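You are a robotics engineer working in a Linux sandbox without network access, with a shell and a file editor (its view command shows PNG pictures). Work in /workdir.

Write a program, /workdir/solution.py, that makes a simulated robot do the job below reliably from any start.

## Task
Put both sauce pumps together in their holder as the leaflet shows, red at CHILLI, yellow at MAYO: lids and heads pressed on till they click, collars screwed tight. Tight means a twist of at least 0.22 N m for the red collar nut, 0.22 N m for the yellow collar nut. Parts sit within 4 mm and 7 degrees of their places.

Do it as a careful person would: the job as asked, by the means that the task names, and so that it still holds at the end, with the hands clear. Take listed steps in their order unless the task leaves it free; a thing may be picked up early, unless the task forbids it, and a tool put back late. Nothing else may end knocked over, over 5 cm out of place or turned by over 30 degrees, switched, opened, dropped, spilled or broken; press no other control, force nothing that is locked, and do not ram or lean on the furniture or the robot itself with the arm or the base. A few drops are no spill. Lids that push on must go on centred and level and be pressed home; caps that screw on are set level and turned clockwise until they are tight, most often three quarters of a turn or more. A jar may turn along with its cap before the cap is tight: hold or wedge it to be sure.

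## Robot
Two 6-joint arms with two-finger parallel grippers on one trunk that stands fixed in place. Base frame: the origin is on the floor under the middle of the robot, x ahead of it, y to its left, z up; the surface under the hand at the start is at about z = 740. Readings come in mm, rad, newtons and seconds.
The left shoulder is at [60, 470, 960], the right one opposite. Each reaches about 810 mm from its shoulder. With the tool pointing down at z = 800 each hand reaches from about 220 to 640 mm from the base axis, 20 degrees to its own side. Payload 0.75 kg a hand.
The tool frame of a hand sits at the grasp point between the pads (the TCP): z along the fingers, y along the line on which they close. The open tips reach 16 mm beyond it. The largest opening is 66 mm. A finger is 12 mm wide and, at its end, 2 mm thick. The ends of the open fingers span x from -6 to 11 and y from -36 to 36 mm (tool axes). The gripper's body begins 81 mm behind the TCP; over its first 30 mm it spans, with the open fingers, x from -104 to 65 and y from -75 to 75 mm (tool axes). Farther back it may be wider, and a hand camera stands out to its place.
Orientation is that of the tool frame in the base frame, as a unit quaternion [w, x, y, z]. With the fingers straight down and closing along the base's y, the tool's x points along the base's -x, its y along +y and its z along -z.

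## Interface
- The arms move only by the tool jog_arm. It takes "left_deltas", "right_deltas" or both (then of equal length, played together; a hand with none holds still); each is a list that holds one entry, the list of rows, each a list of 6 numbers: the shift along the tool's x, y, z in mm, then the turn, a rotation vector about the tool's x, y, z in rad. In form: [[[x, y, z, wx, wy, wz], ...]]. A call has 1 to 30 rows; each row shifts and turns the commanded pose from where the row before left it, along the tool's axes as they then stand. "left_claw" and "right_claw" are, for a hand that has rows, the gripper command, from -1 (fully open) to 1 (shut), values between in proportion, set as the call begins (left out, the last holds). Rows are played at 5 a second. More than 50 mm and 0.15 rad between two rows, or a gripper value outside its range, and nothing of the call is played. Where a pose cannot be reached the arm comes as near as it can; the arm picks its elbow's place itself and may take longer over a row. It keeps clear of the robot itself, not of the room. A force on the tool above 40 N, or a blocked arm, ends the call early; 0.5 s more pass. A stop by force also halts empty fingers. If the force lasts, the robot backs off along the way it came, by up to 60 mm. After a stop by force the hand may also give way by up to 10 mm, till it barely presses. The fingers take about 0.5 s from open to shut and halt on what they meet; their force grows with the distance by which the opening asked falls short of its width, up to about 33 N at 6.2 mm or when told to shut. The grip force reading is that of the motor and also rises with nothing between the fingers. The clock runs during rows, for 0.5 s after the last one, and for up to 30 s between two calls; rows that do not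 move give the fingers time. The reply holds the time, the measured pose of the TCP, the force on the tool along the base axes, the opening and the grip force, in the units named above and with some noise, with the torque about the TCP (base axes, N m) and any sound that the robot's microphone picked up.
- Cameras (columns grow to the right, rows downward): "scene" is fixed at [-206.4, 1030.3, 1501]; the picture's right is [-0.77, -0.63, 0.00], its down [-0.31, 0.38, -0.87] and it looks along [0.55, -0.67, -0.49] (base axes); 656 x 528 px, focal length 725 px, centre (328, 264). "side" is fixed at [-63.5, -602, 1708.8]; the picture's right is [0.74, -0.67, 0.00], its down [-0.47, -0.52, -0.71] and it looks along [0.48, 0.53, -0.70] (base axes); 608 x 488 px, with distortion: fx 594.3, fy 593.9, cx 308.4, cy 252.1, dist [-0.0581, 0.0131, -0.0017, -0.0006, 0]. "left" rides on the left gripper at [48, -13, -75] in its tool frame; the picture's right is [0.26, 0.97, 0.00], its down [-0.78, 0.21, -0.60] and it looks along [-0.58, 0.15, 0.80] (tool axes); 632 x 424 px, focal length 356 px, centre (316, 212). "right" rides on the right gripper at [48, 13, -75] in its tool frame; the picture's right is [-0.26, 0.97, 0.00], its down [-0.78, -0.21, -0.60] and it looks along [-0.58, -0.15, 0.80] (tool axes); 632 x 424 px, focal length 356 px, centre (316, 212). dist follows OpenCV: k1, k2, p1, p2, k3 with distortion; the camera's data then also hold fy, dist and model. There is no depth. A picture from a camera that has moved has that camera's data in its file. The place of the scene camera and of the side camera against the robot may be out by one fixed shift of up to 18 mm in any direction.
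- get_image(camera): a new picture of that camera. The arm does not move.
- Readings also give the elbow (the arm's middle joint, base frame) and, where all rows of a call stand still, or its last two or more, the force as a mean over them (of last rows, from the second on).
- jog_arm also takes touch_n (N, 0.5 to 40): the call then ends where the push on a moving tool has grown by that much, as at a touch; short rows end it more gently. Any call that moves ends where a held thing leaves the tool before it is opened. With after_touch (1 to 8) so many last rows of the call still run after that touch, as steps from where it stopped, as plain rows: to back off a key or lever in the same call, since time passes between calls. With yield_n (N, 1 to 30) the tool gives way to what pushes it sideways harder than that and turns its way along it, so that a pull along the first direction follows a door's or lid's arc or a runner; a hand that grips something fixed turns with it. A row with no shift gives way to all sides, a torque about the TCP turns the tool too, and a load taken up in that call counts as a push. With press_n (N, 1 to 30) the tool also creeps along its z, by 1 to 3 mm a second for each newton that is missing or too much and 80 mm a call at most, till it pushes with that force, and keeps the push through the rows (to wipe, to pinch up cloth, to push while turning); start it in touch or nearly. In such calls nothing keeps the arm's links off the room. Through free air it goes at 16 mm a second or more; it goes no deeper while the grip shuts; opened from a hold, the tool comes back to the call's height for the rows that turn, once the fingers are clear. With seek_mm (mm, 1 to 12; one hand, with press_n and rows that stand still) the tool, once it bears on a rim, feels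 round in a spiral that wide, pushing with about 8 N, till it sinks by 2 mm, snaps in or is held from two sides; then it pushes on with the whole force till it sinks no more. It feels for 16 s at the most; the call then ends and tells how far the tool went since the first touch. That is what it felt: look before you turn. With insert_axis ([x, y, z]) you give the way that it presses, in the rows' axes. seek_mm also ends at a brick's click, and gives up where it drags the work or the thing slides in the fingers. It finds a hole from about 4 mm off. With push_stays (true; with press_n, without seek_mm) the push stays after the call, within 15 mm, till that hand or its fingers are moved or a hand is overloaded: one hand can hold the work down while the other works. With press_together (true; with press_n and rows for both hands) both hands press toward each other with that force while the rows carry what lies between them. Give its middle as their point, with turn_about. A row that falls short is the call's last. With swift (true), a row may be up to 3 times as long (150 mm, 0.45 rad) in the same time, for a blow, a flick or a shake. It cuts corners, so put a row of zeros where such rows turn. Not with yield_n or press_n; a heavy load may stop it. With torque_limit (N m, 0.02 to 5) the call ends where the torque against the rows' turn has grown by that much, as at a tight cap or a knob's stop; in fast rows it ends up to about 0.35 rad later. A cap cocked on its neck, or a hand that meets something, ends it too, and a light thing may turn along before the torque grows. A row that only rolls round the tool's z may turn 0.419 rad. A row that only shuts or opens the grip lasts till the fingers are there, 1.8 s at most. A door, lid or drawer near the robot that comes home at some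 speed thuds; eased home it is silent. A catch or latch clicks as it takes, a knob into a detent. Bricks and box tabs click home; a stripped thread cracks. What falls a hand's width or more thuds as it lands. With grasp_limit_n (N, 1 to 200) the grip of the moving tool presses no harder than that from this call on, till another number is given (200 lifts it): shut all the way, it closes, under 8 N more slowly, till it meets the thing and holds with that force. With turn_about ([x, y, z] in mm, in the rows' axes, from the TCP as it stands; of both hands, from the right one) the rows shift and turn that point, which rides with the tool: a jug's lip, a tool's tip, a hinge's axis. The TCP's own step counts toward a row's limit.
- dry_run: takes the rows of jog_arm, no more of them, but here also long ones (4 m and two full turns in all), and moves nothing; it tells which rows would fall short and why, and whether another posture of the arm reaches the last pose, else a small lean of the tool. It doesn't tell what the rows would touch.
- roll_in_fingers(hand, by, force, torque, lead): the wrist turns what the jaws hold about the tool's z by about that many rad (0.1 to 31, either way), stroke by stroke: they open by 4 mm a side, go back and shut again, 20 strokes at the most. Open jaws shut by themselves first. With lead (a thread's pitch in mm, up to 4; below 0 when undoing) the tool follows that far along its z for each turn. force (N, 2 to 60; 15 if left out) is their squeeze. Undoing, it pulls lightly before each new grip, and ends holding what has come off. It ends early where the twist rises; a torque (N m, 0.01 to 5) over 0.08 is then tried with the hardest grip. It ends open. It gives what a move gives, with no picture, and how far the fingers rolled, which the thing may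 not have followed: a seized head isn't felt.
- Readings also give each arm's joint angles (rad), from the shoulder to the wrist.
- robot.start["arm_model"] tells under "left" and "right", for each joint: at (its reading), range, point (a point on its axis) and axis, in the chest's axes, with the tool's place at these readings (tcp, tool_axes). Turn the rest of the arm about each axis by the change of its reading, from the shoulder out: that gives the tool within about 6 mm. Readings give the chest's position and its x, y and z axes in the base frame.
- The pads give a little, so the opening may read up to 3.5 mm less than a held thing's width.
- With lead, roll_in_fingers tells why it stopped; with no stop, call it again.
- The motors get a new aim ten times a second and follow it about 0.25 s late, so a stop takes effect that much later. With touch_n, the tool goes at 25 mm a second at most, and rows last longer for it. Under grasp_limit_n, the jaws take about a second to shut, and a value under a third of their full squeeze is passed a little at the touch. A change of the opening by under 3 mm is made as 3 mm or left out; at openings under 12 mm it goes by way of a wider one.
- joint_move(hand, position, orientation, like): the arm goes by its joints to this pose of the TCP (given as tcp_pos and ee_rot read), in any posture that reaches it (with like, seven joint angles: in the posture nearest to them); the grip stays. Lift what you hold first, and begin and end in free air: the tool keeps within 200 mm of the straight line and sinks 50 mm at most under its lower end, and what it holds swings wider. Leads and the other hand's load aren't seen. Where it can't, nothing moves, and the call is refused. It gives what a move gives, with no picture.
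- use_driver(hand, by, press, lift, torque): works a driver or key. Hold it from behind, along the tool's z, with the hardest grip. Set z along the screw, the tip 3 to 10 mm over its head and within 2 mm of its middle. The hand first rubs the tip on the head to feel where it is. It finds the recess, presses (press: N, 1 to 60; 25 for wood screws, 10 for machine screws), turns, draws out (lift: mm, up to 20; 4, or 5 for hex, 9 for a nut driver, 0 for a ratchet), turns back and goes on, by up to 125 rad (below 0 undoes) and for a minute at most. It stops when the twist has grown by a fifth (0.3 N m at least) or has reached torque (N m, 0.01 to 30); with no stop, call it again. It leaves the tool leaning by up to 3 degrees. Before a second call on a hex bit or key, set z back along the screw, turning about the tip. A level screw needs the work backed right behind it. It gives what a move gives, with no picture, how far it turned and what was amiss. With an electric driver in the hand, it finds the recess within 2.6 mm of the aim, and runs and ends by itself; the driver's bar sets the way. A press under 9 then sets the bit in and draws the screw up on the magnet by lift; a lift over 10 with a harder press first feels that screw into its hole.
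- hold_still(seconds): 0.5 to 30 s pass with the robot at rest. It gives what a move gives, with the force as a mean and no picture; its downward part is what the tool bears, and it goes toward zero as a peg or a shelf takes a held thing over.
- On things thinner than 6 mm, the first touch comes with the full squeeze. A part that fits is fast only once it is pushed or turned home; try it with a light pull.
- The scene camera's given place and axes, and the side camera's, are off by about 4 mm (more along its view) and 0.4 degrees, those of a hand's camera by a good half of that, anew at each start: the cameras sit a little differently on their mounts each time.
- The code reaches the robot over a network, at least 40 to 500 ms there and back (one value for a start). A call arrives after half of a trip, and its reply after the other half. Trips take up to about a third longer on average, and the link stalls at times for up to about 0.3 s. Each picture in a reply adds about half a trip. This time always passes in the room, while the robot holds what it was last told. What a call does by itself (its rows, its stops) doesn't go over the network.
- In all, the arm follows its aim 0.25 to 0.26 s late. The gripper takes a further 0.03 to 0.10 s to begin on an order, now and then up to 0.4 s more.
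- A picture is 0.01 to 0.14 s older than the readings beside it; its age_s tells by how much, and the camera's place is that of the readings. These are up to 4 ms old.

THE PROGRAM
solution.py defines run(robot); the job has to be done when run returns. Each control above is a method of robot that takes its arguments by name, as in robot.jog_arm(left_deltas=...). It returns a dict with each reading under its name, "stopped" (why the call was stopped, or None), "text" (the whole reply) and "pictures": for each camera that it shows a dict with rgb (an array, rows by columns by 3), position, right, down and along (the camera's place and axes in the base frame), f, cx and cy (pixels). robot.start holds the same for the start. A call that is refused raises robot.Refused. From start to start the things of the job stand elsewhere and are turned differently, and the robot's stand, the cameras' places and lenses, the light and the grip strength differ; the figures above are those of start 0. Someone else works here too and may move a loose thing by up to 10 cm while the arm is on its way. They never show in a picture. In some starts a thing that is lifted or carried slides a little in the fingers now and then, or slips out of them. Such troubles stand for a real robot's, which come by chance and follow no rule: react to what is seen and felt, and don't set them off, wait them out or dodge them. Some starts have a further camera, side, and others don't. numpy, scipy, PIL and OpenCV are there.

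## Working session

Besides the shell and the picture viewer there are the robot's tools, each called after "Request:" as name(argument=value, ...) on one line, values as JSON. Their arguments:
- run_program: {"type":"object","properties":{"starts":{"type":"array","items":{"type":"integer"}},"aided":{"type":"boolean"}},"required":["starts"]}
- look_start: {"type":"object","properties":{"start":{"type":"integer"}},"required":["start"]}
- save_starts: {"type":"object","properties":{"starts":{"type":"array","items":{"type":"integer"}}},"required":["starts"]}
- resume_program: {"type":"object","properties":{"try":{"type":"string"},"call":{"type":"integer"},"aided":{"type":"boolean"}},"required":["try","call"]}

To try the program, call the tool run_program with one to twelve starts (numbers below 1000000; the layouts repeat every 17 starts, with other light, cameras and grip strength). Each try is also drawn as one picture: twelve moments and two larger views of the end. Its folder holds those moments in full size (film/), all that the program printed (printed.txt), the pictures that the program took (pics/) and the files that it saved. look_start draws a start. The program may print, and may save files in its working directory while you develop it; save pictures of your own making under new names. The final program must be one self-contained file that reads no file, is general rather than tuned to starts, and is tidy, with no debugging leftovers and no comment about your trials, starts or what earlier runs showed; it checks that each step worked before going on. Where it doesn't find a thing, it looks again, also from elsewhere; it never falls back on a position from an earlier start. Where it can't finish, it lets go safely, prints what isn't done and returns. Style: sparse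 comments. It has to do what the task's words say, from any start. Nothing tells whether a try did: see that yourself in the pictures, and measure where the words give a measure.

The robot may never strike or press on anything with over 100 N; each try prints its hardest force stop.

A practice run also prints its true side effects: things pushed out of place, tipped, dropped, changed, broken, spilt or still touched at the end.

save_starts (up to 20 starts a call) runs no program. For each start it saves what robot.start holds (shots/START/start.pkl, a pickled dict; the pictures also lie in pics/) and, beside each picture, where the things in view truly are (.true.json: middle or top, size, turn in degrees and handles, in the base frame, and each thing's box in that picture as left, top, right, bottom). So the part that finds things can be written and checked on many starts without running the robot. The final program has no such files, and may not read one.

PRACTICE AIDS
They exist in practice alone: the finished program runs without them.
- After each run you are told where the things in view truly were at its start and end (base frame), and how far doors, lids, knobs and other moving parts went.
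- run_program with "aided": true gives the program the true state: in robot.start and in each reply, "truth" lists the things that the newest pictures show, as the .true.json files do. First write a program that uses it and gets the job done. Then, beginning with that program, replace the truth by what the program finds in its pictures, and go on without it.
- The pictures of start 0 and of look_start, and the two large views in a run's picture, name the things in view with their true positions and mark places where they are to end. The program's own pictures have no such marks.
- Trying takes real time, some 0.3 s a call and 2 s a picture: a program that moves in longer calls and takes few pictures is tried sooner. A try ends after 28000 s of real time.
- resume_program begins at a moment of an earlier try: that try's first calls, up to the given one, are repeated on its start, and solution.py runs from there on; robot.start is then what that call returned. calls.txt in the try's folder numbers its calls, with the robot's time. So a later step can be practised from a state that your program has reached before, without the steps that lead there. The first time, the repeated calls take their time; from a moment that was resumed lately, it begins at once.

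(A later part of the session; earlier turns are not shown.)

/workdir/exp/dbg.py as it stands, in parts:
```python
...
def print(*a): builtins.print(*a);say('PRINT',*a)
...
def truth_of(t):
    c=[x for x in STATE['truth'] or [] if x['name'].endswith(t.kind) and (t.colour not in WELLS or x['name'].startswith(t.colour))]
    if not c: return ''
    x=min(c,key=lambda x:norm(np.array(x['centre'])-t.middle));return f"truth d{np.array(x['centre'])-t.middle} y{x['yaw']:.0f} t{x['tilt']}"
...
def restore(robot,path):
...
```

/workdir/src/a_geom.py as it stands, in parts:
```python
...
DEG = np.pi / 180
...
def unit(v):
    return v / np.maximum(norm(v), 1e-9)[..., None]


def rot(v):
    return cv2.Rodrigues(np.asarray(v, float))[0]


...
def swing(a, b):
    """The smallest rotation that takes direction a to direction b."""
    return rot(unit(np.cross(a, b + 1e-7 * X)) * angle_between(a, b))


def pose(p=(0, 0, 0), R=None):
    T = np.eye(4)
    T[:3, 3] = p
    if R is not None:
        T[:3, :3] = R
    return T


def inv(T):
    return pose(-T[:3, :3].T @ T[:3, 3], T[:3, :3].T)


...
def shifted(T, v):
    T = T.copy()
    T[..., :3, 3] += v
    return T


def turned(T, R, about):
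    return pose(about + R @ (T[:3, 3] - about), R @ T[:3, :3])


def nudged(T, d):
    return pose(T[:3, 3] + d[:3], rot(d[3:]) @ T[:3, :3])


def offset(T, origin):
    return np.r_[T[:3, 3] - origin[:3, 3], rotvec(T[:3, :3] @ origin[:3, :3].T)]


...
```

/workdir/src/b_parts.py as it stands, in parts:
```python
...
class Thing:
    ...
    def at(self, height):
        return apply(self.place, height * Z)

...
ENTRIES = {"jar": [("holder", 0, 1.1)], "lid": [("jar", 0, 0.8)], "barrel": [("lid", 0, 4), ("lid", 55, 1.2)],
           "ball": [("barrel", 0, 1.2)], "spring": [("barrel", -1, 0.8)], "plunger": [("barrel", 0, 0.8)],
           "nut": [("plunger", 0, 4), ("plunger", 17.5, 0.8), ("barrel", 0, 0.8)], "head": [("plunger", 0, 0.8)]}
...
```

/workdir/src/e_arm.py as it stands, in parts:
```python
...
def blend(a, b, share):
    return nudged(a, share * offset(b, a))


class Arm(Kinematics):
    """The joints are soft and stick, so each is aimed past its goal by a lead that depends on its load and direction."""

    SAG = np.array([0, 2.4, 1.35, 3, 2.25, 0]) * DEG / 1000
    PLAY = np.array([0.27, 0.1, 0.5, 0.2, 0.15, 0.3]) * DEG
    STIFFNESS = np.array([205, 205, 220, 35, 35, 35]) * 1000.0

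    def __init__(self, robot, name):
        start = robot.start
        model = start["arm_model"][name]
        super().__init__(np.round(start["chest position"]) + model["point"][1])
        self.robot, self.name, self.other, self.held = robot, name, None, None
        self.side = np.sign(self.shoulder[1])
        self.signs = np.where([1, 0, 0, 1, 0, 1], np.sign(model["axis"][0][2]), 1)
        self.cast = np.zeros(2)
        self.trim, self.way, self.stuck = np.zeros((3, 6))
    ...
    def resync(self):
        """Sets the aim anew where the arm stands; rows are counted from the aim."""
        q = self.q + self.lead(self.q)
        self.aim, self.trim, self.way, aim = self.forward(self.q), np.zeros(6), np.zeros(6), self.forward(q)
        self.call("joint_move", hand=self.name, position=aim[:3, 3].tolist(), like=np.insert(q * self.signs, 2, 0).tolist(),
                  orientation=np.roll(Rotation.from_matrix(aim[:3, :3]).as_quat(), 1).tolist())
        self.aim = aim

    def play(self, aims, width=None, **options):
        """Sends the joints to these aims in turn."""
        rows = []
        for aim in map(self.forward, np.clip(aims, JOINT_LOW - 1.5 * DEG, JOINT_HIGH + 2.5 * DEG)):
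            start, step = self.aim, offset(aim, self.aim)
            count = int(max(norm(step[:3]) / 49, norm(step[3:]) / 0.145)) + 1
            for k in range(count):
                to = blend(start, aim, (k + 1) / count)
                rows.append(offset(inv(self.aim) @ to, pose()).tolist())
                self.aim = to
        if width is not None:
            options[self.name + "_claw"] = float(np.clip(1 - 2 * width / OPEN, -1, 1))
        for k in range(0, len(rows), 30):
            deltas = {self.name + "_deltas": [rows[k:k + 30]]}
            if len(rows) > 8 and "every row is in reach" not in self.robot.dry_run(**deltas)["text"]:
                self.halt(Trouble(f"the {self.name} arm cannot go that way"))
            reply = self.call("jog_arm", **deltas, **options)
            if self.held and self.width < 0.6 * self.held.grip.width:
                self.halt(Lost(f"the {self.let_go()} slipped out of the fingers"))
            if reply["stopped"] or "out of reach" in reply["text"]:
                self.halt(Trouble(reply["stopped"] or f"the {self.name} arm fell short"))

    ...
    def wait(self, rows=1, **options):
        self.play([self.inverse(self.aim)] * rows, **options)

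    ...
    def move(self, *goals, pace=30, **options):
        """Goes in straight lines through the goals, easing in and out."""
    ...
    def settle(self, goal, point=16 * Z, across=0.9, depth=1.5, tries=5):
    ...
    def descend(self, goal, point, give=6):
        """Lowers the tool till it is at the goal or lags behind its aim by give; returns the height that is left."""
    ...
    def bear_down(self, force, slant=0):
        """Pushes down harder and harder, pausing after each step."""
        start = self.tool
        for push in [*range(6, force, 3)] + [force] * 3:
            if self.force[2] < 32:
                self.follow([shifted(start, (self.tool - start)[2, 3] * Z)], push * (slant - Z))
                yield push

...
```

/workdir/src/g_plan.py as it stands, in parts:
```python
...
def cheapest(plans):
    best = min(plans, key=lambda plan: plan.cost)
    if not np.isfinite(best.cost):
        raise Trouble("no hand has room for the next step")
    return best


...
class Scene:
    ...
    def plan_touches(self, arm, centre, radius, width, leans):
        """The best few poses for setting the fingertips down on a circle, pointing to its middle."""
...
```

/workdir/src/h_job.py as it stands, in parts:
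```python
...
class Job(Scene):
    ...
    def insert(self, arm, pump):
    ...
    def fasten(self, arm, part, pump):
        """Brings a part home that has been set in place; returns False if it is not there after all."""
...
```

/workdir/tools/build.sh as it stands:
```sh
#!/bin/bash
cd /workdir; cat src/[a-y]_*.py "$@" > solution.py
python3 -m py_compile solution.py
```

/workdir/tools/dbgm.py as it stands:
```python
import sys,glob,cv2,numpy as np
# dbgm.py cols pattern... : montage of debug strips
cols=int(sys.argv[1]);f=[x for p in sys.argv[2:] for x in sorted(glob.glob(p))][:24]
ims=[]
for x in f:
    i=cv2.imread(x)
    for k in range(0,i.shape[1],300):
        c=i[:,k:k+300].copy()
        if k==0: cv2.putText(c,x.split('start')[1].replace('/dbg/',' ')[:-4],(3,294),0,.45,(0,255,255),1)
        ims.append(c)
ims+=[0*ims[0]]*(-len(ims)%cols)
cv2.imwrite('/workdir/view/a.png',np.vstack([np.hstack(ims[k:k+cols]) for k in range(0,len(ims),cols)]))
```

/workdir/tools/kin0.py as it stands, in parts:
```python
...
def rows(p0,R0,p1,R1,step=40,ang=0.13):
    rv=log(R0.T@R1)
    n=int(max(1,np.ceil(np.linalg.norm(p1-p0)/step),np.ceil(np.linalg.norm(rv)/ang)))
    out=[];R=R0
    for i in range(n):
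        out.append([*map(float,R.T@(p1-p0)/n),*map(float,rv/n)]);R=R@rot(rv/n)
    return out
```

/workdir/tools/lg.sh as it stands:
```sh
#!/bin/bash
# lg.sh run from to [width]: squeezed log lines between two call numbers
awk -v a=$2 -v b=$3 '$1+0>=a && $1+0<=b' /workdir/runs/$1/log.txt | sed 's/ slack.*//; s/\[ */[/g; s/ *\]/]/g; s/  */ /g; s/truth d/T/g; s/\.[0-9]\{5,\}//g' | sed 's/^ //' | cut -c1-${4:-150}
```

```bash
cd /workdir && python3 - <<'E'
import sys; sys.path.insert(0,'tools'); from sub import sub
sub('src/e_arm.py','''                to = blend(start, aim, (k + 1) / count)
                rows.append(offset(inv(self.aim) @ to, pose()).tolist())
                self.aim = to
''','''                row = offset(inv(self.aim) @ blend(start, aim, (k + 1) / count), pose())
                row = np.rint(row / self.ROW_STEP) * self.ROW_STEP
                rows.append(row.tolist())
                self.aim = self.aim @ nudged(pose(), row)
''')
sub('src/e_arm.py','''35, 35, 35]) * 1000.0
''','''35, 35, 35]) * 1000.0
    ROW_STEP = np.repeat([0.1, 0.001], 3)
''')
E
tools/lg.sh 037_start3 828 1089 175 | grep -v "^[0-9]* match\|settle"
```

```text
828 fit ball 0.46/34 d[-0.3 0.5 -66.8 7.1 48.9 47.] | holder 0.83/84 d[-0.2 -0.2 -0. -0. 0. 0.1] | jar 0.00/0 d[-0.1 -0.2 0. 0. 0. 0.] | lid 0.95/123 d[-0.3 -0.2 -0.2 -0.5 0.2
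828 ball T0 T[-0.4 -2.2 0.] y73 t144 | holder T0 T[-0.3 -1.5 0.3] y18 t0 | jar T0 T[-0.2 -1.5 0.1] y-88 t0 | lid T1 T[-0.2 -1.7 0.3] y-92 t0 | barrel T0 T[0.1 -2.1 -0.2] y100 
828 gleams ball [0.68, 0.01]
828 check_seat left ball (8) True [0.1 -0.2 -0. -0. -0. -0.1]
828 install spring [t=1261]
828 take right spring 
832 confirm spring (0) True
836 reach_round right (4) lean 40 miss [0.7 -0.5 0.9]
837 shut right (1) 19.0
838 insert right 
851 fit spring 0.53/166 d[-1.6 -1.4 1.8 0.8 2.3 -0.5] | holder 0.80/108 d[2.1 -0.6 0. 0. 0. 0.4] | jar 0.84/146 d[1.2 -1.7 -0.2 -0.1 0.1 0.] | lid 0.90/322 d[1.8 -0.7 0.3 0.3 
851 spring T2 T[-2. 0.2 0.] y-125 t2 | holder T0 T[-2.5 -0.9 0.3] y18 t0 | jar T0 T[-1.6 -0.6 0.1] y-128 t0 | lid T0 T[-2.1 -1.1 0.3] y-93 t0 | barrel T1 T[-1. -0.3 0.4] y-97 
851 inspect right (10) lean 48
851 feed right barrel -1 0.8 
854 dip 883 (2) 3.1 F[-1.3 -3.1 6.1] T[-1.4 -0.1 -0.1] y-124 t1
859 dip 883 (2) 3.1 F[-1.9 -2.6 4.3] T[-1.3 -0.1 -0.1] y-125 t1
865 dip 883 (2) 3.1 F[-2.1 -2.2 4.2] T[-1.5 -0.3 -0.1] y-125 t1
876 fit spring 0.50/170 d[1. -1.5 -0.5 0.4 -0. -1.] | holder 0.80/175 d[-0.9 0.6 0. 0. -0. 0.3] | jar 0.92/194 d[-0.2 -0.3 -0.2 -0. 0. 0.] | lid 0.93/328 d[-0. 0.3 0.1 -0.2 -0
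876 spring T1 T[-1.2 -0.2 0.3] y-125 t3 | holder T0 T[-1.6 -1.4 0.3] y18 t0 | jar T0 T[-1.4 -0.3 0.3] y-128 t0 | lid T1 T[-2.1 -1.4 0.2] y-93 t0 | barrel T1 T[-1.1 0.5 0.7] y-
876 inspect right (10) lean 51
881 dip 882 (2) 3.1 F[-1.1 -0.6 4.3] T[-0.8 0.2 0.] y-124 t2
885 dip 882 (1) -1.7 F[-0.3 -1.8 0.3] T[-0.6 0.2 0.8] y-124 t1
887 descend (2) [-0.3 -0.8 -0.7] F[-0.4 0.4 1.6] T[-1.4 -0.1 -0.5] y-124 t2
890 descend (3) [0.3 -0.2 0.9] F[-0.3 1.2 1.7] T[-1. 0.4 0.1] y-124 t2
892 fasten right spring 
898 fit spring 0.41/67 d[-2. 0.3 -32.9 0.3 0.2 29.7] | holder 0.94/100 d[0.9 -0.2 0. 0. -0. -0.5] | jar 0.00/0 d[-2.3 0.5 0. 0. 0. 0.] | lid 0.96/123 d[-0.7 0.1 -0.4 -0.5 0.6 
898 spring T0 T[0.9 0.2 -0.] y-123 t0 | holder T0 T[-2.5 -1.2 0.3] y18 t0 | jar T0 T[-0.1 -0.9 0.3] y-129 t0 | lid T1 T[-2.5 -1.7 0.5] y-94 t0 | barrel T1 T[-0.9 -0.5 0.1] y-9
898 gleams spring [0.77, 0.6]
898 check_seat right spring (6) True [-1.4 -0.6 0. 0. -0. 0.5]
898 install spring [t=1365]
898 take left spring 
904 confirm spring (0) True
910 reach_round left (6) lean 16 miss [-0.9 0.1 0.1]
911 shut left (1) 19.4
912 set_down left 
922 inspect left (8) lean 16
932 descend (1) [-0.5 2.8 -3.5] F[-2.3 2.9 2.7] T[0.5 -0.2 -0.8] y-172 t1
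934 take right spring 
941 confirm spring (0) True
945 reach_round right (4) lean 24 miss [0.2 -0.4 -0.6]
946 shut right (1) 19.0
947 insert right 
961 fit spring 0.59/172 d[-0.1 -2.5 -1.4 0.9 -0.7 -0.6] | holder 0.77/64 d[-1.1 -0.8 -0. 0. 0. -0.6] | jar 0.83/117 d[-0.3 1. -0.1 -0.1 -0.3 0.] | lid 0.84/352 d[-1.1 0.3 0.4 
961 spring T2 T[-2.1 -0.7 -0.7] y-164 t1 | holder T0 T[-1.4 -0.4 0.3] y18 t0 | jar T0 T[-1.7 -2.4 0.2] y-88 t0 | lid T1 T[-1.1 -1.9 -0.1] y-92 t0 | barrel T0 T[-1.3 -2.3 0.3] 
961 inspect right (11) lean 25
961 feed right barrel -1 0.8 
966 dip 883 (2) 3.1 F[-1.6 -1.5 6.2] T[-3.2 -0.2 -0.3] y-164 t1
974 dip 883 (3) 3.7 F[1.6 1.3 0.5] T[-2. -0.1 0.1] y-165 t2
980 dip 883 (2) 3.6 F[-0.3 -1. 2.9] T[-2.5 0.1 0.2] y-165 t2
997 fit spring 0.61/162 d[0.2 0.6 0.2 -0.7 1.9 0.5] | holder 0.81/96 d[0.1 -0.7 -0. -0. -0. 0.1] | jar 0.85/178 d[0.7 -0.5 0.3 0.1 -0.3 0.] | lid 0.88/389 d[0.6 -0.6 -0.1 -0.1
997 spring T1 T[-1.3 -0.6 -0.2] y-165 t1 | holder T0 T[-1.5 0.3 0.3] y18 t0 | jar T1 T[-2.1 -1.8 -0.1] y-88 t0 | lid T1 T[-1.7 -1.3 -0.] y-92 t0 | barrel T0 T[-1.9 -0.6 0.3] y
997 inspect right (16) lean 25
1005 dip 883 (2) 2.9 F[-4.3 -3.5 6.9] T[-1.2 -0.3 -0.1] y-165 t1
1006 descend (1) [-4.5 -3.3 -11.1] F[-1.3 -0.4 12.3] T[-1.2 -1.1 0.7] y-165 t2
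1016 dip 883 (3) 3.0 F[-6.1 -5.6 1.4] T[-1. -0.4 -0.2] y-165 t0
1023 dip 883 (3) 2.8 F[-1.9 -2.8 2.8] T[-1.6 -0.9 -0.] y-165 t0
1024 descend (1) [-0.9 -1.4 -11.] F[3.1 4.5 4.] T[-1.1 -0.7 -0.2] y-165 t2
1030 dip 883 (3) 3.5 F[-0.4 -0.2 1.] T[-1.3 -0.5 0.3] y-165 t1
1040 fit spring 0.69/161 d[0.6 0. -0.2 -0.4 -0.6 -0.4] | holder 0.79/223 d[0.6 1. 0. 0. -0. 0.9] | jar 0.85/188 d[-0.6 -0.8 -0.1 -0.4 -0.1 -0.] | lid 0.90/370 d[-0.9 0.7 -0.1 
1040 spring T2 T[-1.2 -0.8 0.5] y-165 t2 | holder T0 T[-2.1 -0.7 0.3] y18 t0 | jar T1 T[-3.4 -0.4 -0.1] y-90 t0 | lid T1 T[-2.8 -1. 0.1] y-93 t0 | barrel T1 T[-1.9 -0.6 0.5] y
1040 inspect right (9) lean 27
1044 dip 883 (2) 3.2 F[-3.4 -2.8 0.6] T[-1.2 -0.2 -0.2] y-164 t1
1048 dip 883 (2) 2.9 F[-5.1 -5. 2.8] T[-1.8 -0.9 0.1] y-164 t0
1049 descend (1) [-1.5 -2.1 -10.9] F[4.5 5.1 4.3] T[-1.7 -1.1 0.1] y-164 t1
1053 dip 883 (2) 3.0 F[-0.2 -0.1 4.5] T[-1.1 -0.8 -0.1] y-164 t1
1060 dip 883 (2) 3.1 F[-3.7 -2.2 2.1] T[-1.6 -0.9 -0.1] y-164 t1
1072 fit spring 0.57/154 d[-0.6 0. 0.1 0.1 0.4 0.4] | holder 0.84/207 d[-0.2 -0. 0. 0. -0. 0.] | jar 0.88/204 d[-1. -0.9 0.2 -0.4 0.2 -0.] | lid 0.91/372 d[-0.5 0. -0.2 0.1 0.
1072 spring T1 T[-1.3 -1.1 0.5] y-164 t1 | holder T0 T[-1.9 -0.7 0.3] y18 t0 | jar T1 T[-1.6 0.1 -0.2] y-90 t0 | lid T0 T[-1.4 -1. 0.2] y-93 t0 | barrel T1 T[-1.7 -0.5 0.7] y1
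1072 inspect right (11) lean 26
1075 dip 882 (2) 3.0 F[-1.8 -1.1 5.4] T[-1.8 -0.7 0.1] y-164 t1
1078 dip 882 (1) -5.0 F[-4.2 -3.8 -1.3] T[-1.1 -0.8 0.2] y-164 t1
1079 descend (1) [0.6 0.8 2.7] F[0.6 0.9 0.2] T[-1.5 -1.2 0.9] y-164 t0
1081 descend (2) [0.9 -0.2 0.7] F[0.2 -0.6 0.9] T[-1. -0.3 0.1] y-164 t0
1083 fasten right spring 
1089 fit spring 0.12/44 d[-0.4 0.4 -32.9 -0.1 -0.1 -19.9] | holder 0.80/100 d[-1.1 1.5 -0. -0. -0. -0.5] | jar 0.00/0 d[-1.4 0.6 0. 0. 0. 0.] | lid 0.88/124 d[-0.7 1. -0.2 -0.
1089 spring T0 T[-0.5 -1.8 0.] y-171 t0 | holder T0 T[-0.8 -2.2 0.3] y18 t0 | jar T1 T[-0.2 -0.5 -0.2] y-90 t0 | lid T1 T[-0.7 -2.1 0.4] y-93 t0 | barrel T1 T[-0.4 -1.8 0.1] y
1089 gleams spring [0.85, 0.58]
1089 check_seat right spring (6) True [-0. -0.9 -0. 0. -0. 0.5]
1089 install red plunger [t=1626]
1089 take right red plunger 
```

```bash
cd /workdir && sed -i 's/"spring": \[("barrel", -1, 0.8)\]/"spring": [("barrel", 0, 0.8)]/' src/b_parts.py && tools/lg.sh 037_start11 1358 1736 165 | grep -v "^[0-9]* match\|^[0-9]* fit\|confirm\| > " | awk '{ if ($2=="head") {n=split($0,a,"|"); print a[1] "|" a[n]} else print }' | cut -c1-110
```

```text
1358 nut T0 T[5.1 0.8 0.4] y158 t0 | holder T0 T[6. 1.8 -0.1] y-115 t0 | jar T0 T[4.9 1.2 -0.1] y168 t0 | lid 
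1358 check_seat right yellow nut (6) True [-2.2 2.6 -0.2 0. -0.4 149.7]
1358 install red head [t=1916]
1358 take left red head 
1367 settle (2) [-0.2 -0.1 0.2 0.1 -0. 0.9]
1373 settle (5) [0.9 -0.3 0.4 0.7 0.6 0.5]
1373 reach_round left (9) lean 17 miss [1. -0.4 0.4]
1374 shut left (1) 32.0
1375 insert left 
1390 head T2 T[5.4 2.7 -0.9] y-146 t1 | plunger T0 T[6.5 3.5
1390 inspect left (12) lean 16
1390 feed left plunger 0 0.8 
1395 settle (4) [0.7 0.1 1.3 0.5 0.6 0.1]
1397 dip 944 (2) 4.3 F[-0.5 1.5 6.2] T[5.4 2.4 -0.9] y-146 t2
1402 settle (3) [0.2 0.7 -0. -0.3 -0.1 0.2]
1404 dip 944 (2) 4.5 F[-0.5 0.2 4.] T[6. 2.9 -0.3] y-145 t2
1407 settle (1) [0. 0.8 0.2 -0.2 0.1 0.3]
1409 dip 944 (2) 4.8 F[0.7 -0.5 0.5] T[6. 2.3 -0.5] y-146 t2
1424 head T2 T[6. 0.3 -0.9] y-146 t3 | plunger T1 T[6.4 1.1
1424 inspect left (14) lean 20
1429 settle (4) [0.4 0.4 1.5 -0. -0.1 -0.]
1432 dip 944 (3) 1.9 F[-1.5 0.5 0.6] T[5.9 0.6 -0.9] y-146 t2
1434 descend (2) [-0.8 0.7 -4.3] F[0.5 -0.3 4.8] T[5.7 1.1 -0.9] y-146 t3
1441 settle (5) [-0.7 1.1 0.3 0.1 0.1 0.2]
1443 dip 944 (2) 4.6 F[-4.3 4.4 1.7] T[6.3 0.8 -0.5] y-146 t2
1446 settle (1) [0.3 0.2 1.9 0.3 -0.4 0.2]
1450 dip 944 (4) 1.1 F[-2.7 3.1 2.6] T[5.8 1. -1.1] y-146 t2
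1454 descend (4) [-1. 1. -1.5] F[-2. 1.3 8.5] T[5.4 0.7 -1.1] y-146 t3
1458 descend (4) [-2.1 2.2 -1.4] F[1.2 -0.7 11.4] T[5.7 0.7 -0.8] y-146 t3
1462 head T1 T[5.6 0.6 -0.5] y-146 t3 | plunger T2 T[7.5 1.2 -
1462 inspect left (4) lean 19
1462 press left red head 21 
1465 !! left jog_arm None ['heard: snap'] [476.2 77.7 959.8] 31.7
1468 fasten left red head 
1473 head T3 T[6.1 -0.2 0.4] y-147 t4 | plunger T2 T[5.7 0.2
1473 check_seat left red head (5) True [-2.1 0.1 0.9 -2.3 -1.8 -29.5]
1473 aim_spout red head 0 
1483 settle (1) [1. -0.4 1.8 0.1 -0.1 0.2]
1484 settle (0) [0. -0.4 0.7 -0. -0. -0.1]
1484 reach_round left (3) lean 16 miss [0. -0.4 0.7]
1484 begin red head (7) left 30 lean 16
1485 shut left (1) 31.4
1496 head T2 T[6.7 1.3 -0.6] y-118 t3 | plunger T3 T[8.4 -1.6
1496 check_seat left red head (8) True [1.9 -3. 1. 0.3 -1.8 -1.3]
1496 install yellow head [t=2080]
1496 take right yellow head 
1509 settle (4) [-0.5 -0.8 1.5 0.3 0.3 -0.4]
1511 settle (1) [0.3 0.1 0.1 0.1 -0. 0.2]
1511 reach_round right (7) lean 16 miss [0.3 0.1 0.1]
1512 shut right (1) 32.0
1513 insert right 
1532 head T2 | nut 
1532 inspect right (16) lean 16
1532 feed right plunger 0 0.8 
1538 settle (5) [-1.3 -0.6 -5.8 0.4 0.6 0.6]
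1540 dip 944 (2) 4.1 F[-3.7 -5. 7.4] 
1547 settle (5) [-0.4 0.2 -2.3 0.4 -0.3 0.1]
1549 dip 944 (2) 3.9 F[-2.6 -3.2 1.6] 
1556 settle (5) [0.1 1.6 1.8 0.7 -0.5 0.]
1558 dip 944 (2) 4.2 F[0.5 2.6 4.8] 
1572 head T2 | nut T1 T[4.
1572 inspect right (13) lean 19
1574 settle (1) [0.5 -0.1 -0.6 0.5 -0.3 0.3]
1576 dip 944 (2) 3.5 F[-3.7 -4.1 0.9] 
1583 settle (5) [-1. -1.7 -5.7 -0.2 0.7 0.1]
1585 dip 944 (2) 3.3 F[-3. -3.7 6.9] 
1588 settle (1) [-0.8 -0.2 -2. -0.1 0.1 0.1]
1590 dip 944 (2) 3.6 F[-4.5 -5.5 8.2] 
1597 settle (5) [-1.6 -0.1 -4. 0.2 0.5 -0.1]
1599 dip 944 (2) 3.6 F[-1. -1.6 8.1] 
1613 head T2 | nut T1 T
1613 inspect right (13) lean 18
1615 settle (1) [-0.5 -0.2 -0.1 0.1 -0. 0.3]
1616 dip 944 (1) 0.3 F[-1.9 -3.2 1.1] 
1618 descend (2) [0.2 -2.3 -4.6] F[3.7 4.9 2.2] 
1624 settle (4) [0.5 0. -2. 0.5 -0.9 0.3]
1626 dip 944 (2) 0.9 F[-2.2 -3.5 -0.5] 
1628 descend (2) [-2.1 -2. -5.4] F[2. 3.2 1.3] 
1635 settle (5) [-0.2 -1.1 -1.7 -0.1 0.1 0.]
1636 dip 944 (1) 0.1 F[-0.8 -1.9 2.1] 
1638 descend (2) [-1.3 -2.9 -4.5] F[3.7 4. 3.7] 
1645 settle (5) [-1.7 -0.7 -2. -0.3 0.2 0.1]
1646 dip 944 (1) -1.2 F[-3.6 -4.2 4.7] 
1649 descend (3) [-1.8 -2.4 -3.5] F[3.1 4.6 5.2] 
1663 head T2 | nut T1 
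1663 inspect right (13) lean 19
1669 settle (5) [-0.7 -0.6 -2.1 -0.2 -0.1 0.2]
1670 dip 944 (1) -0.9 F[-1.1 -1.2 4.9] 
1674 descend (4) [-1.7 -1.8 -0.6] F[-2.2 -4.3 10.2] 
1674 descend (0) [-1.9 -2.5 -0.6] F[-2.2 -4.3 10.2] 
1678 head T1 | nut T1 
1678 inspect right (4) lean 18
1678 press right yellow head 21 
1682 !! right jog_arm None ['heard: snap'] [425.5 -23.8 960.2] 31.7
1685 fasten right yellow head 
1693 head T3 | nut T1 
1693 check_seat right yellow head (8) True [-4.5 -3.3 1. 2.2 -2.6 29.2]
1693 aim_spout yellow head -0 
1703 settle (2) [-0.4 -0.6 -2.8 -0.1 0.1 0.2]
1707 settle (3) [0.4 0.1 -0.8 0.9 -0.7 0.1]
1707 reach_round right (7) lean 23 miss [0.3 -0. -0.9]
1707 begin yellow head (10) right -29 lean 23
1708 shut right (1) 32.3
1717 head T7 | nut T1
1722 head T6 | nut T1 
1730 head T6 | nut T1 
1730 check_seat right yellow head (19) False [2. -0.8 1.9 1.2 -6.3 0.7]
1730 back_off [t=2375]
1736 PRINT The red pump is assembled.
1736 PRINT The yellow pump is assembled.
1736 END t=2389 cpu=177 mem=294
```

```bash
cd /workdir && tools/lg.sh 037_start11 1462 1496 400 | grep " > \|^[0-9]* head" | cut -c1-330; echo; tools/lg.sh 037_start12 1440 1607 400 | grep " > \|^[0-9]* head\|dip\|descend\|check_seat\|snap" | awk '{ if ($2=="head") {n=split($0,a,"|"); print a[1] "|" a[n-1] "|" a[n]} else print }' | cut -c1-150; python3 tools/dbgm.py 1 runs/037_start11/dbg/1730_check*.jpg runs/037_start11/dbg/1693_check*.jpg
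```

```text
1462 head T1 T[5.6 0.6 -0.5] y-146 t3 | holder T0 T[6.3 0.1 -0.1] y-115 t0 | lid T0 T[6. 0.9 0.] y-80 t0 | barrel T1 T[6.4 -0.8 0.3] y162 t0 | plunger T2 T[7.5 1.2 -0.9] y-118 t2 | nut T1 T[6.1 1.2 0.1] y-149 t0
1463 > [476.3 77.9 964.7] [-2.8 2. 11.8] [-6. -3. 1.] 31.7 T[6. 0.9 0.] y-80 t0 T[5.6 0.1 -1.] y-146 t3
1464 > [477. 77. 964.4] [-2.4 3.4 11.7] [6. 5. 1.] 31.7 T[6. 0.9 0.] y-80 t0 T[5.9 1. -0.7] y-146 t3
1465 > [476.2 77.7 959.8] [-0.2 0.5 16.5] [-4. -2. 2.] 31.7 T[6. 0.9 0.] y-80 t0 T[5.8 0.2 -0.2] y-146 t2
1466 > [478.7 75.5 960.5] [-0.6 -0.6 8.3] [17. 17. 3.] 31.7 T[6. 0.9 0.] y-80 t0 T[5.1 0.5 -0.6] y-146 t3
1473 head T3 T[6.1 -0.2 0.4] y-147 t4 | holder T0 T[6.1 0.7 -0.1] y-115 t0 | lid T0 T[5.7 1.2 -0.] y-80 t0 | barrel T1 T[5.9 -0.8 0.3] y162 t0 | plunger T2 T[5.7 0.2 -1.] y-119 t0 | nut T2 T[5.9 1.5 0.1] y-149 t0
1496 head T2 T[6.7 1.3 -0.6] y-118 t3 | holder T0 T[6.6 0.6 -0.1] y-115 t0 | lid T0 T[6.1 1. -0.1] y-80 t0 | barrel T1 T[5.7 -1. 0.3] y163 t0 | plunger T3 T[8.4 -1.6 -0.9] y-90 t0 | nut T2 T[5.9 1.2 0.1] y-149 t0

1450 head T2 T[-2.1 0.7 -0.7] y-117 t1 | plunger T1 T[-2.5 0.3 -1.3] y-166 t0 | nut T1 T[-2.1 0.1 -0.1] y160 t0
1454 dip 944 (1) 0.8 F[-0.2 0.7 3.2] T[-1.6 0.5 -0.7] y-116 t2
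1457 descend (3) [-0.2 1.7 -2.6] F[0.9 0.2 5.9] T[-2. 0.8 -1.2] y-116 t2
1461 descend (4) [-0.8 1.5 -1.8] F[1. -1.3 8.4] T[-2.6 0.7 -1.3] y-116 t2
1465 head T1 T[-2.1 1.3 -1.1] y-116 t2 | plunger T2 T[-1.8 0.9 -1.2] y-166 t1 | nut T1 T[-2.1 1.2 0.] y160 t0
1466 > [501.8 77.8 966.5] [2.9 -2.5 12.9] [3. 0. -2.] 32.1 T[-1.4 1.2 -0.7] y131 t0 T[-1.4 1.2 -0.4] y-116 t2
1467 > [500.9 77.5 966.5] [-1.2 2.5 11.2] [-1. -7. -2.] 32.1 T[-1.4 1.2 -0.7] y131 t0 T[-1.5 0.5 -0.5] y-116 t1
1468 > [501.4 77.4 965.7] [-1.9 2.7 15.] [-8. -9. -6.] 32.1 T[-1.4 1.2 -0.7] y131 t0 T[-2. 0.6 -0.7] y-116 t1
1469 !! left jog_arm None ['heard: snap'] [498. 79.6 962.2] 32.1
1469 > [498. 79.6 962.2] [4. -3.6 12.2] [-10. -21. 2.] 32.1 T[-2.4 1.2 0.3] y131 t0 T[-1.4 1.3 -0.5] y-116 t1
1470 > [499.5 78.3 962.4] [-1.5 2.2 1.6] [2. 8. 1.] 32.1 T[-1.4 1.2 -0.7] y131 t0 T[-2.1 0.7 -0.4] y-116 t2
1477 head T2 T[-2. 0.1 -0.5] y-116 t1 | plunger T2 T[-1.5 0.4 -1.2] y-167 t0 | nut T1 T[-1.3 1.5 -0.1] y160 t0
1477 check_seat left red head (5) True [-0.8 0.4 0.8 0.1 1.8 -31.1]
1502 head T3 T[-3.5 1.1 0.8] y-85 t2 | plunger T1 T[-1.8 2.3 -1.3] y-136 t0 | nut T1 T[-2.2 3.2 -0.3] y162 t0
1502 check_seat left red head (6) True [-0.6 0.9 0.9 -0. 2.7 -0.6]
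1533 head T1 | plunger T1 T[-0.3 0.1 -0.5] y-144 t0 | nut T1 T[-0.6 0.4 0.2] y113 t0
1541 dip 944 (2) 3.9 F[-0.1 -0.2 1.3] 
1551 dip 944 (3) 2.3 F[-1.1 -1.5 0.2] 
1555 descend (4) [-1.8 -0.4 -1.] F[2.2 3. 11.1] 
1559 descend (4) [-1.4 -0.9 -0.9] F[0. -0.8 5.1] 
1563 head T2 | plunger T1 T[-1.5 0.5 -0.5] y-145 t1 | nut T1 T[-2.1 0.1 0.4] y113 t0
1564 > [517.5 -39.1 965.9] [2.7 2.4 11.8] [0. 5. -3.] 32.1 T[-1.8 1.1 0.2] y165 t0 
1565 > [516.8 -39.8 965.2] [1.8 2.6 13.7] [0. -1. 3.] 32.1 T[-1.8 1.1 0.2] y165 t0 
1566 !! right jog_arm None ['heard: snap'] [514.7 -40.5 960.9] 32.1
1566 > [514.7 -40.5 960.9] [-1.1 -1.7 14.4] [14. -8. -1.] 32.1 T[-1.8 1.1 0.2] y165 t0 
1567 > [519. -38.6 961.6] [1.4 1.6 3.6] [-10. 13. 3.] 32.1 T[-0.8 1.1 1.2] y165 t0 
1576 head T2 | plunger T0 T[-0.5 0.5 -0.5] y-144 t0 | nut T1 T[-1.9 0.6 0.5] y112 t0
1576 check_seat right yellow head (7) True [0.5 -1.3 0.7 1.3 -2.2 10.4]
1601 head T4 | plunger T2 T[-2.1 1.7 -0.5] y-151 t0 | nut T1 T[-1.5 0.4 0.6] y112 t0
1601 check_seat right yellow head (7) True [-0.5 0.5 0.7 -0.5 -3.7 2.3]
```

View /workdir/view/a.png

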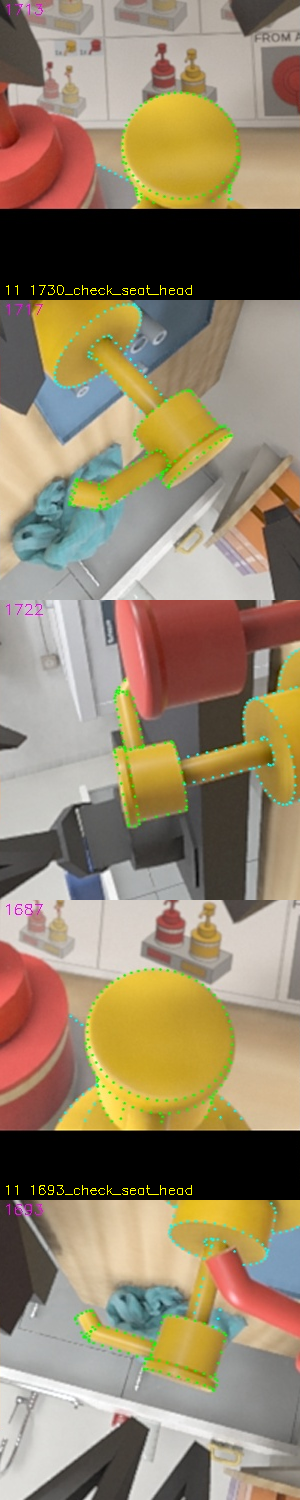

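```bash
cd /workdir && tools/lg.sh 037_start11 1660 1736 400 | grep " > \|^[0-9]* head\|^[0-9]* fit" | awk '{ if ($2=="head"||$2=="fit") {n=split($0,a,"|"); print a[1] "|" a[n-1]} else print }' | cut -c1-150; grep -l "aim_spout\|heard: snap" runs/0[12]*/printed.txt | head; ls exp
```

```text
1663 fit head 0.72/186 d[-0.2 0.2 -0.1 0.7 -0.3 -0.3] | plunger 0.76/163 d[-0.3 -0.1 -0.2 0.4 -0.7 0.] 
1663 head T2 | plunger T2 T[4.4 1.2 -0.9] y-74 t0 
1678 fit head 0.63/149 d[-0.6 -0.1 0.2 -0.8 -0. 0.5] | plunger 0.84/67 d[2. 0.8 -0. -1.2 2.3 0.] 
1678 head T1 | plunger T1 T[1.9 0.6 -0.9] y-74 t2 
1679 > [428. -21. 964.9] [-1.3 -1.7 12.9] [-9. 10. -2.] 31.7 T[4.7 0.3 -0.] y143 t0 
1680 > [427. -22.3 965.] [0.4 0.5 10.8] [-9. -1. -8.] 31.7 T[3.7 0.3 -0.] y143 t0 
1681 > [426.2 -23.1 964.7] [-0.1 -1.8 11.3] [2. -6. -2.] 31.7 T[3.7 0.3 -0.] y143 t0 
1682 > [425.5 -23.8 960.2] [-0.3 -1.5 12.] [3. -3. 5.] 31.7 T[3.7 0.3 -0.] y143 t0 
1683 > [428.5 -19.2 961.8] [2.1 3.3 3.9] [-13. 14. -7.] 31.7 T[4.7 1.3 1.] y143 t1 
1693 fit head 0.62/231 d[-4. -5. -0.2 1.4 -1.4 -4.2] | plunger 0.55/17 d[-1.1 0.1 0. 0. 0.4 -0.] 
1693 head T3 | plunger T1 T[1.7 -1.5 -0.9] y-73 t0 
1717 fit head 0.62/257 d[0.8 0.5 -0.1 0.6 -3.5 0.6] | plunger 0.49/34 d[-0.3 0.2 0. 0. 0.1 -0.] 
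1717 head T7 | plunger T1 T[1. 0.3 -0.9] y-103 t0 
1722 fit head 0.65/362 d[-0.3 -0.3 0.2 -0.2 0.4 -0.6] | plunger 0.53/69 d[-0.4 0.3 -0. -2.7 -0.3 0.] 
1722 head T6 | plunger T4 T[1.6 -1.8 -0.9] y-103 t0 
1730 fit head 0.63/488 d[-0. 0.4 0.1 -0.8 0.2 0.1] | plunger 0.67/90 d[-0.7 0.2 -0. 4. -3.6 -0.] 
1730 head T6 | plunger T4 T[4.8 0.7 -0.9] y-103 t0 
body.py
calib.py
common.py
dbg.py
drift.py
empty.py
fric.py
ident.py
jolt.py
p1.py
p2.py
p3.py
p4.py
p5.py
p6.py
pp.py
settle.py
stir.py
survey.py
x.py
```

```bash
cd /workdir && ls runs/037_start11/state | tr '\n' ' ' | tail -c 400; cat > exp/head.py <<'E'
def _run(robot):
    J=restore(robot,'runs/037_start11/state/1390_feed.pkl');arm=J.arms[0];pump=J.pumps[0];part=arm.held
    for a in J.arms: a.resync()
    def tr(tag): builtins.print(tag,STATE['n'],truth_of(part),truth_of(pump.parts['plunger']))
    p=Job.press
    def press(self,a,t,f):
        if not a.held: tr('before');p(self,a,t,f);tr('after')
    Job.press=press;Job.hover=lambda *a:None
    J.insert(arm,pump);tr('released')
    J.fasten(arm,part,pump);tr('end')
E
tools/build.sh exp/dbg.py exp/head.py
```

```text
t.pkl 537_feed.pkl 542_fasten.pkl 548_install.pkl 566_insert.pkl 582_feed.pkl 590_fasten.pkl 596_install.pkl 626_insert.pkl 640_feed.pkl 686_fasten.pkl 694_install.pkl 732_insert.pkl 746_feed.pkl 758_fasten.pkl 767_install.pkl 780_insert.pkl 795_feed.pkl 807_fasten.pkl 814_install.pkl 827_insert.pkl 843_feed.pkl 846_feed.pkl 850_feed.pkl 862_fasten.pkl 86_install.pkl 968_tighten.pkl 96_insert.pkl 
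```

Request:
resume_program(try="037_start11", call=1390, aided=true)

```text
start 11: the program ran to its end; ended at 2043 s after 75 calls; force stops 0; side effects: none; picture: runs/039_start11/film.png
truly, at the start (base frame, mm): twin pump holder middle [456.0, 29.0, 767.0], turned -115.0 degrees; red banded jar middle [661.0, 371.0, 803.0], turned -90.0 degrees; pump barrel middle [566.0, 385.0, 812.0], turned -90.0 degrees; valve ball middle [382.0, 221.0, 747.0], turned 105.0 degrees; return spring middle [519.0, 219.0, 772.0], turned 135.0 degrees; red plunger middle [579.0, -406.0, 786.0], turned -90.0 degrees; yellow banded jar middle [661.0, -319.0, 803.0], turned -90.0 degrees; pump barrel middle [566.0, -305.0, 812.0], turned -90.0 degrees; valve ball middle [389.0, -397.0, 747.0], turned 16.0 degrees; return spring middle [535.0, -469.0, 772.0], turned -89.0 degrees; yellow plunger middle [527.0, 327.0, 786.0], turned 42.0 degrees; red jar lid middle [670.0, -425.0, 762.0], turned -88.0 degrees; red collar nut middle [466.0, 383.0, 759.0], turned -90.0 degrees; red spout head middle [340.0, 282.0, 753.0], turned -94.0 degrees; yellow jar lid middle [661.0, 259.0, 762.0], turned -90.0 degrees; yellow collar nut middle [497.0, -314.0, 759.0], turned 163.0 degrees
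truly, at the end (base frame, mm): twin pump holder middle [456.0, 29.0, 767.0], turned -115.0 degrees; red banded jar middle [482.0, 80.0, 803.0], turned -173.0 degrees; pump barrel middle [482.0, 79.0, 823.0], turned 163.0 degrees; return spring middle [481.0, 79.0, 848.0], turned 35.0 degrees; red plunger middle [482.0, 80.0, 910.0], turned -88.0 degrees; yellow banded jar middle [431.0, -22.0, 803.0], turned 168.0 degrees; pump barrel middle [431.0, -23.0, 823.0], turned -163.0 degrees; valve ball middle [431.0, -23.0, 829.0], turned 9.0 degrees; return spring middle [431.0, -23.0, 848.0], turned -91.0 degrees; yellow plunger middle [431.0, -22.0, 910.0], turned -74.0 degrees; red jar lid middle [482.0, 80.0, 865.0], turned -80.0 degrees; red collar nut middle [482.0, 80.0, 881.0], turned -149.0 degrees; red spout head middle [464.0, 88.0, 950.0], turned -116.0 degrees; yellow jar lid middle [431.0, -22.0, 865.0], turned 144.0 degrees; yellow collar nut middle [431.0, -22.0, 881.0], turned 158.0 degrees; yellow spout head middle [443.0, -408.0, 761.0], turned -162.0 degrees
released 1415 truth d[ 5.6  0.6 -0.2] y-146 t1 truth d[ 7.2  0.8 -0.9] y-118 t0
before 1431 truth d[ 7.3 -0.4  1.3] y-146 t3 truth d[ 6.8  0.7 -0.9] y-118 t1
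after 1435 truth d[ 5.3  0.6 -4.7] y-146 t3 truth d[ 5.8  0.7 -0.9] y-118 t0
end 1465 truth d[ 6.   0.4 -0.8] y-116 t2 truth d[ 7.   2.8 -0.9] y-88 t0
```

```bash
cd /workdir && cat > exp/head.py <<'E'
def _run(robot):
    J=restore(robot,'runs/037_start11/state/1390_feed.pkl');arm=J.arms[0];pump=J.pumps[0];part=arm.held
    for a in J.arms: a.resync()
    def tr(tag): builtins.print(tag,arm.clicked,arm.force.round(),truth_of(part)[7:],truth_of(pump.parts['plunger'])[7:])
    Job.press=lambda *a:None;Job.hover=lambda *a:None
    J.insert(arm,pump);tr('released')
    plan=cheapest(J.plan_touches(arm,part.at(27),0,0,[0,8]));spout=-part.T[:3,1]
    for k,(d,f) in enumerate(((9,7),(-9,7),(9,7),(9,24),(-11,15),(11,15))):
        T=shifted(plan.T,d*spout-5*Z*(k>3))
        arm.move(shifted(T,30*Z),width=0);arm.wait(2);arm.move(shifted(T,8*Z),pace=10);arm.settle(shifted(T,8*Z),across=1.2,depth=3);arm.descend(shifted(T,-8*Z),16*Z,give=3)
        for _ in arm.bear_down(f):
            if arm.clicked and k==3: break
        tr(f'{d} {f}');arm.move(shifted(T,30*Z),pace=10);tr('   off')
E
tools/build.sh exp/dbg.py exp/head.py
```

```text
(no output)
```

Request:
resume_program(try="037_start11", call=1390, aided=true)

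```text
start 11: the program ran to its end; ended at 1981 s after 24 calls; force stops 0; side effects: none; picture: runs/040_start11/film.png
truly, at the start (base frame, mm): twin pump holder middle [456.0, 29.0, 767.0], turned -115.0 degrees; red banded jar middle [661.0, 371.0, 803.0], turned -90.0 degrees; pump barrel middle [566.0, 385.0, 812.0], turned -90.0 degrees; valve ball middle [382.0, 221.0, 747.0], turned 105.0 degrees; return spring middle [519.0, 219.0, 772.0], turned 135.0 degrees; red plunger middle [579.0, -406.0, 786.0], turned -90.0 degrees; yellow banded jar middle [661.0, -319.0, 803.0], turned -90.0 degrees; pump barrel middle [566.0, -305.0, 812.0], turned -90.0 degrees; valve ball middle [389.0, -397.0, 747.0], turned 16.0 degrees; return spring middle [535.0, -469.0, 772.0], turned -89.0 degrees; yellow plunger middle [527.0, 327.0, 786.0], turned 42.0 degrees; red jar lid middle [670.0, -425.0, 762.0], turned -88.0 degrees; red collar nut middle [466.0, 383.0, 759.0], turned -90.0 degrees; red spout head middle [340.0, 282.0, 753.0], turned -94.0 degrees; yellow jar lid middle [661.0, 259.0, 762.0], turned -90.0 degrees; yellow collar nut middle [497.0, -314.0, 759.0], turned 163.0 degrees
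truly, at the end (base frame, mm): twin pump holder middle [456.0, 29.0, 767.0], turned -115.0 degrees; red banded jar middle [481.0, 79.0, 803.0], turned -173.0 degrees; red plunger middle [482.0, 79.0, 910.0], turned -118.0 degrees; yellow banded jar middle [431.0, -22.0, 803.0], turned 168.0 degrees; yellow plunger middle [431.0, -22.0, 910.0], turned -74.0 degrees; red jar lid middle [481.0, 79.0, 865.0], turned -80.0 degrees; red collar nut middle [481.0, 79.0, 881.0], turned -149.0 degrees; red spout head middle [470.0, 95.0, 955.0], turned -146.0 degrees; yellow jar lid middle [431.0, -22.0, 865.0], turned 144.0 degrees; yellow collar nut middle [431.0, -22.0, 881.0], turned 158.0 degrees; yellow spout head middle [443.0, -408.0, 761.0], turned -162.0 degrees; sauce pump leaflet middle [709.0, -31.0, 873.0], turned -89.0 degrees; draining tray middle [566.0, 315.0, 766.0], turned -90.0 degrees
released False [-0. -0. -2.] [ 5.1  2.1 -0.1] y-146 t1 [ 8.4  1.9 -0.9] y-118 t0
CRASH Trouble('no hand has room for the next step')
```

```bash
cd /workdir && sed -i 's/0,0,\[0,8\]))/0,0,range(0,50,8)))/' exp/head.py && sed -i 's/part.at(27)/part.at(28)/' exp/head.py && tools/build.sh exp/dbg.py exp/head.py; grep "touch" runs/039_start11/log.txt
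```

```text
1431    touch  (11) left lean 25
```

Request:
resume_program(try="037_start11", call=1390, aided=true)

```text
start 11: the program ran to its end; ended at 2045 s after 83 calls; force stops 0; side effects: sp head red is still touched; picture: runs/041_start11/film.png
truly, at the start (base frame, mm): twin pump holder middle [456.0, 29.0, 767.0], turned -115.0 degrees; red banded jar middle [661.0, 371.0, 803.0], turned -90.0 degrees; pump barrel middle [566.0, 385.0, 812.0], turned -90.0 degrees; valve ball middle [382.0, 221.0, 747.0], turned 105.0 degrees; return spring middle [519.0, 219.0, 772.0], turned 135.0 degrees; red plunger middle [579.0, -406.0, 786.0], turned -90.0 degrees; yellow banded jar middle [661.0, -319.0, 803.0], turned -90.0 degrees; pump barrel middle [566.0, -305.0, 812.0], turned -90.0 degrees; valve ball middle [389.0, -397.0, 747.0], turned 16.0 degrees; return spring middle [535.0, -469.0, 772.0], turned -89.0 degrees; yellow plunger middle [527.0, 327.0, 786.0], turned 42.0 degrees; red jar lid middle [670.0, -425.0, 762.0], turned -88.0 degrees; red collar nut middle [466.0, 383.0, 759.0], turned -90.0 degrees; red spout head middle [340.0, 282.0, 753.0], turned -94.0 degrees; yellow jar lid middle [661.0, 259.0, 762.0], turned -90.0 degrees; yellow collar nut middle [497.0, -314.0, 759.0], turned 163.0 degrees
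truly, at the end (base frame, mm): twin pump holder middle [456.0, 29.0, 767.0], turned -115.0 degrees; red banded jar middle [481.0, 79.0, 803.0], turned -173.0 degrees; red plunger middle [482.0, 78.0, 910.0], turned -120.0 degrees; yellow banded jar middle [431.0, -22.0, 803.0], turned 168.0 degrees; yellow plunger middle [431.0, -22.0, 910.0], turned -74.0 degrees; red jar lid middle [481.0, 79.0, 865.0], turned -80.0 degrees; red collar nut middle [481.0, 79.0, 881.0], turned -149.0 degrees; red spout head middle [189.0, -19.0, 776.0], turned -31.0 degrees; yellow jar lid middle [431.0, -22.0, 865.0], turned 144.0 degrees; yellow collar nut middle [431.0, -22.0, 881.0], turned 158.0 degrees; yellow spout head middle [443.0, -408.0, 761.0], turned -162.0 degrees; sauce pump leaflet middle [709.0, -31.0, 873.0], turned -89.0 degrees; draining tray middle [566.0, 315.0, 766.0], turned -90.0 degrees
released False [-5.  5. -1.] [5.2 1.5 0.1] y-145 t1 [ 7.4  1.5 -0.9] y-118 t0
9 7 False [-1.  1. 13.] [ 6.2  0.5 -3.9] y-145 t8 [ 9.4 -0.5 -0.9] y-118 t1
   off False [ 0. -1. -1.] [ 5.2  1.5 -0.9] y-145 t3 [ 8.4  0.5 -0.9] y-118 t0
-9 7 False [ 1. -2. 12.] [5.2 0.5 3.1] y-146 t11 [ 6.4  2.5 -0.9] y-118 t1
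   off False [-4.  4. -2.] [6.2 0.5 3.1] y-146 t6 [ 7.4  1.5 -0.9] y-118 t0
9 7 False [ 0.  1. 14.] [ 8.2 -1.5 -2.9] y-146 t11 [10.4 -1.5  0.1] y-118 t4
   off False [-0.  0. -3.] [ 5.2  2.5 -1.9] y-146 t10 [ 8.4  1.5 -0.9] y-118 t0
9 24 False [-2.  3. 33.] [ 1.2  3.5 -6.9] y-145 t18 [ 6.4  0.5 -0.9] y-118 t2
   off False [ 0. -0. -1.] [ 5.2  2.5 -2.9] y-146 t10 [ 8.4  0.5 -0.9] y-118 t0
-11 15 False [ 3. -3. 19.] [1.2 2.5 8.1] y-147 t18 [2.4 5.5 0.1] y-119 t3
   off False [-4.  2. -2.] [-271.8  -97.5 -175.9] y21 t108 [ 7.4  1.5 -0.9] y-119 t0
11 15 False [-14.  13.  25.] [-275.8 -112.5 -179.9] y-31 t84 [ 9.4  0.5 -0.9] y-119 t0
   off False [-0. -0. -1.] [-275.8 -112.5 -178.9] y-31 t84 [ 8.4  0.5 -0.9] y-120 t0
```

```bash
cd /workdir && cat > exp/head.py <<'E'
def _run(robot):
    J=restore(robot,'runs/037_start11/state/1390_feed.pkl');arm=J.arms[0];pump=J.pumps[0];part=arm.held
    for a in J.arms: a.resync()
    def tr(tag): builtins.print(tag,arm.clicked,arm.force.round(),truth_of(part)[7:],truth_of(pump.parts['plunger'])[-8:])
    def press(self,a,t,f):
        T=a.tool;c=t.at(7)
        for ang in (12,9,6,3):
            a.move(turned(T,rot(ang*DEG*unit(T[:3,0]*[1,1,0])),c));a.settle(turned(T,rot(ang*DEG*unit(T[:3,0]*[1,1,0])),c),t.T[:3,3],depth=4,tries=2);p(self,a,t,21);tr(ang)
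            if a.clicked: break
    p=Job.press;Job.press=press;Job.hover=lambda *a:None
    J.insert(arm,pump);tr('released');part.T=pose(part.T[:3,3],swing(part.axis,Z)@part.T[:3,:3])
    plan=cheapest(J.plan_touches(arm,part.at(28),0,0,range(0,50,8)));spout=-part.T[:3,1];side=part.T[:3,0]
    for k,(d,f) in enumerate(((10*spout,9),(-10*spout,9),(10*side,9),(-10*side,9))):
        T=shifted(plan.T,d)
        arm.move(shifted(T,30*Z),width=0);arm.wait(2);arm.move(shifted(T,8*Z),pace=10);arm.settle(shifted(T,8*Z),across=1.2,depth=3);arm.descend(shifted(T,-8*Z),16*Z,give=3)
        list(arm.bear_down(f))
        tr(f'{k}');arm.move(shifted(T,30*Z),pace=10);tr('   off')
E
tools/build.sh exp/dbg.py exp/head.py
```

```text
(no output)
```

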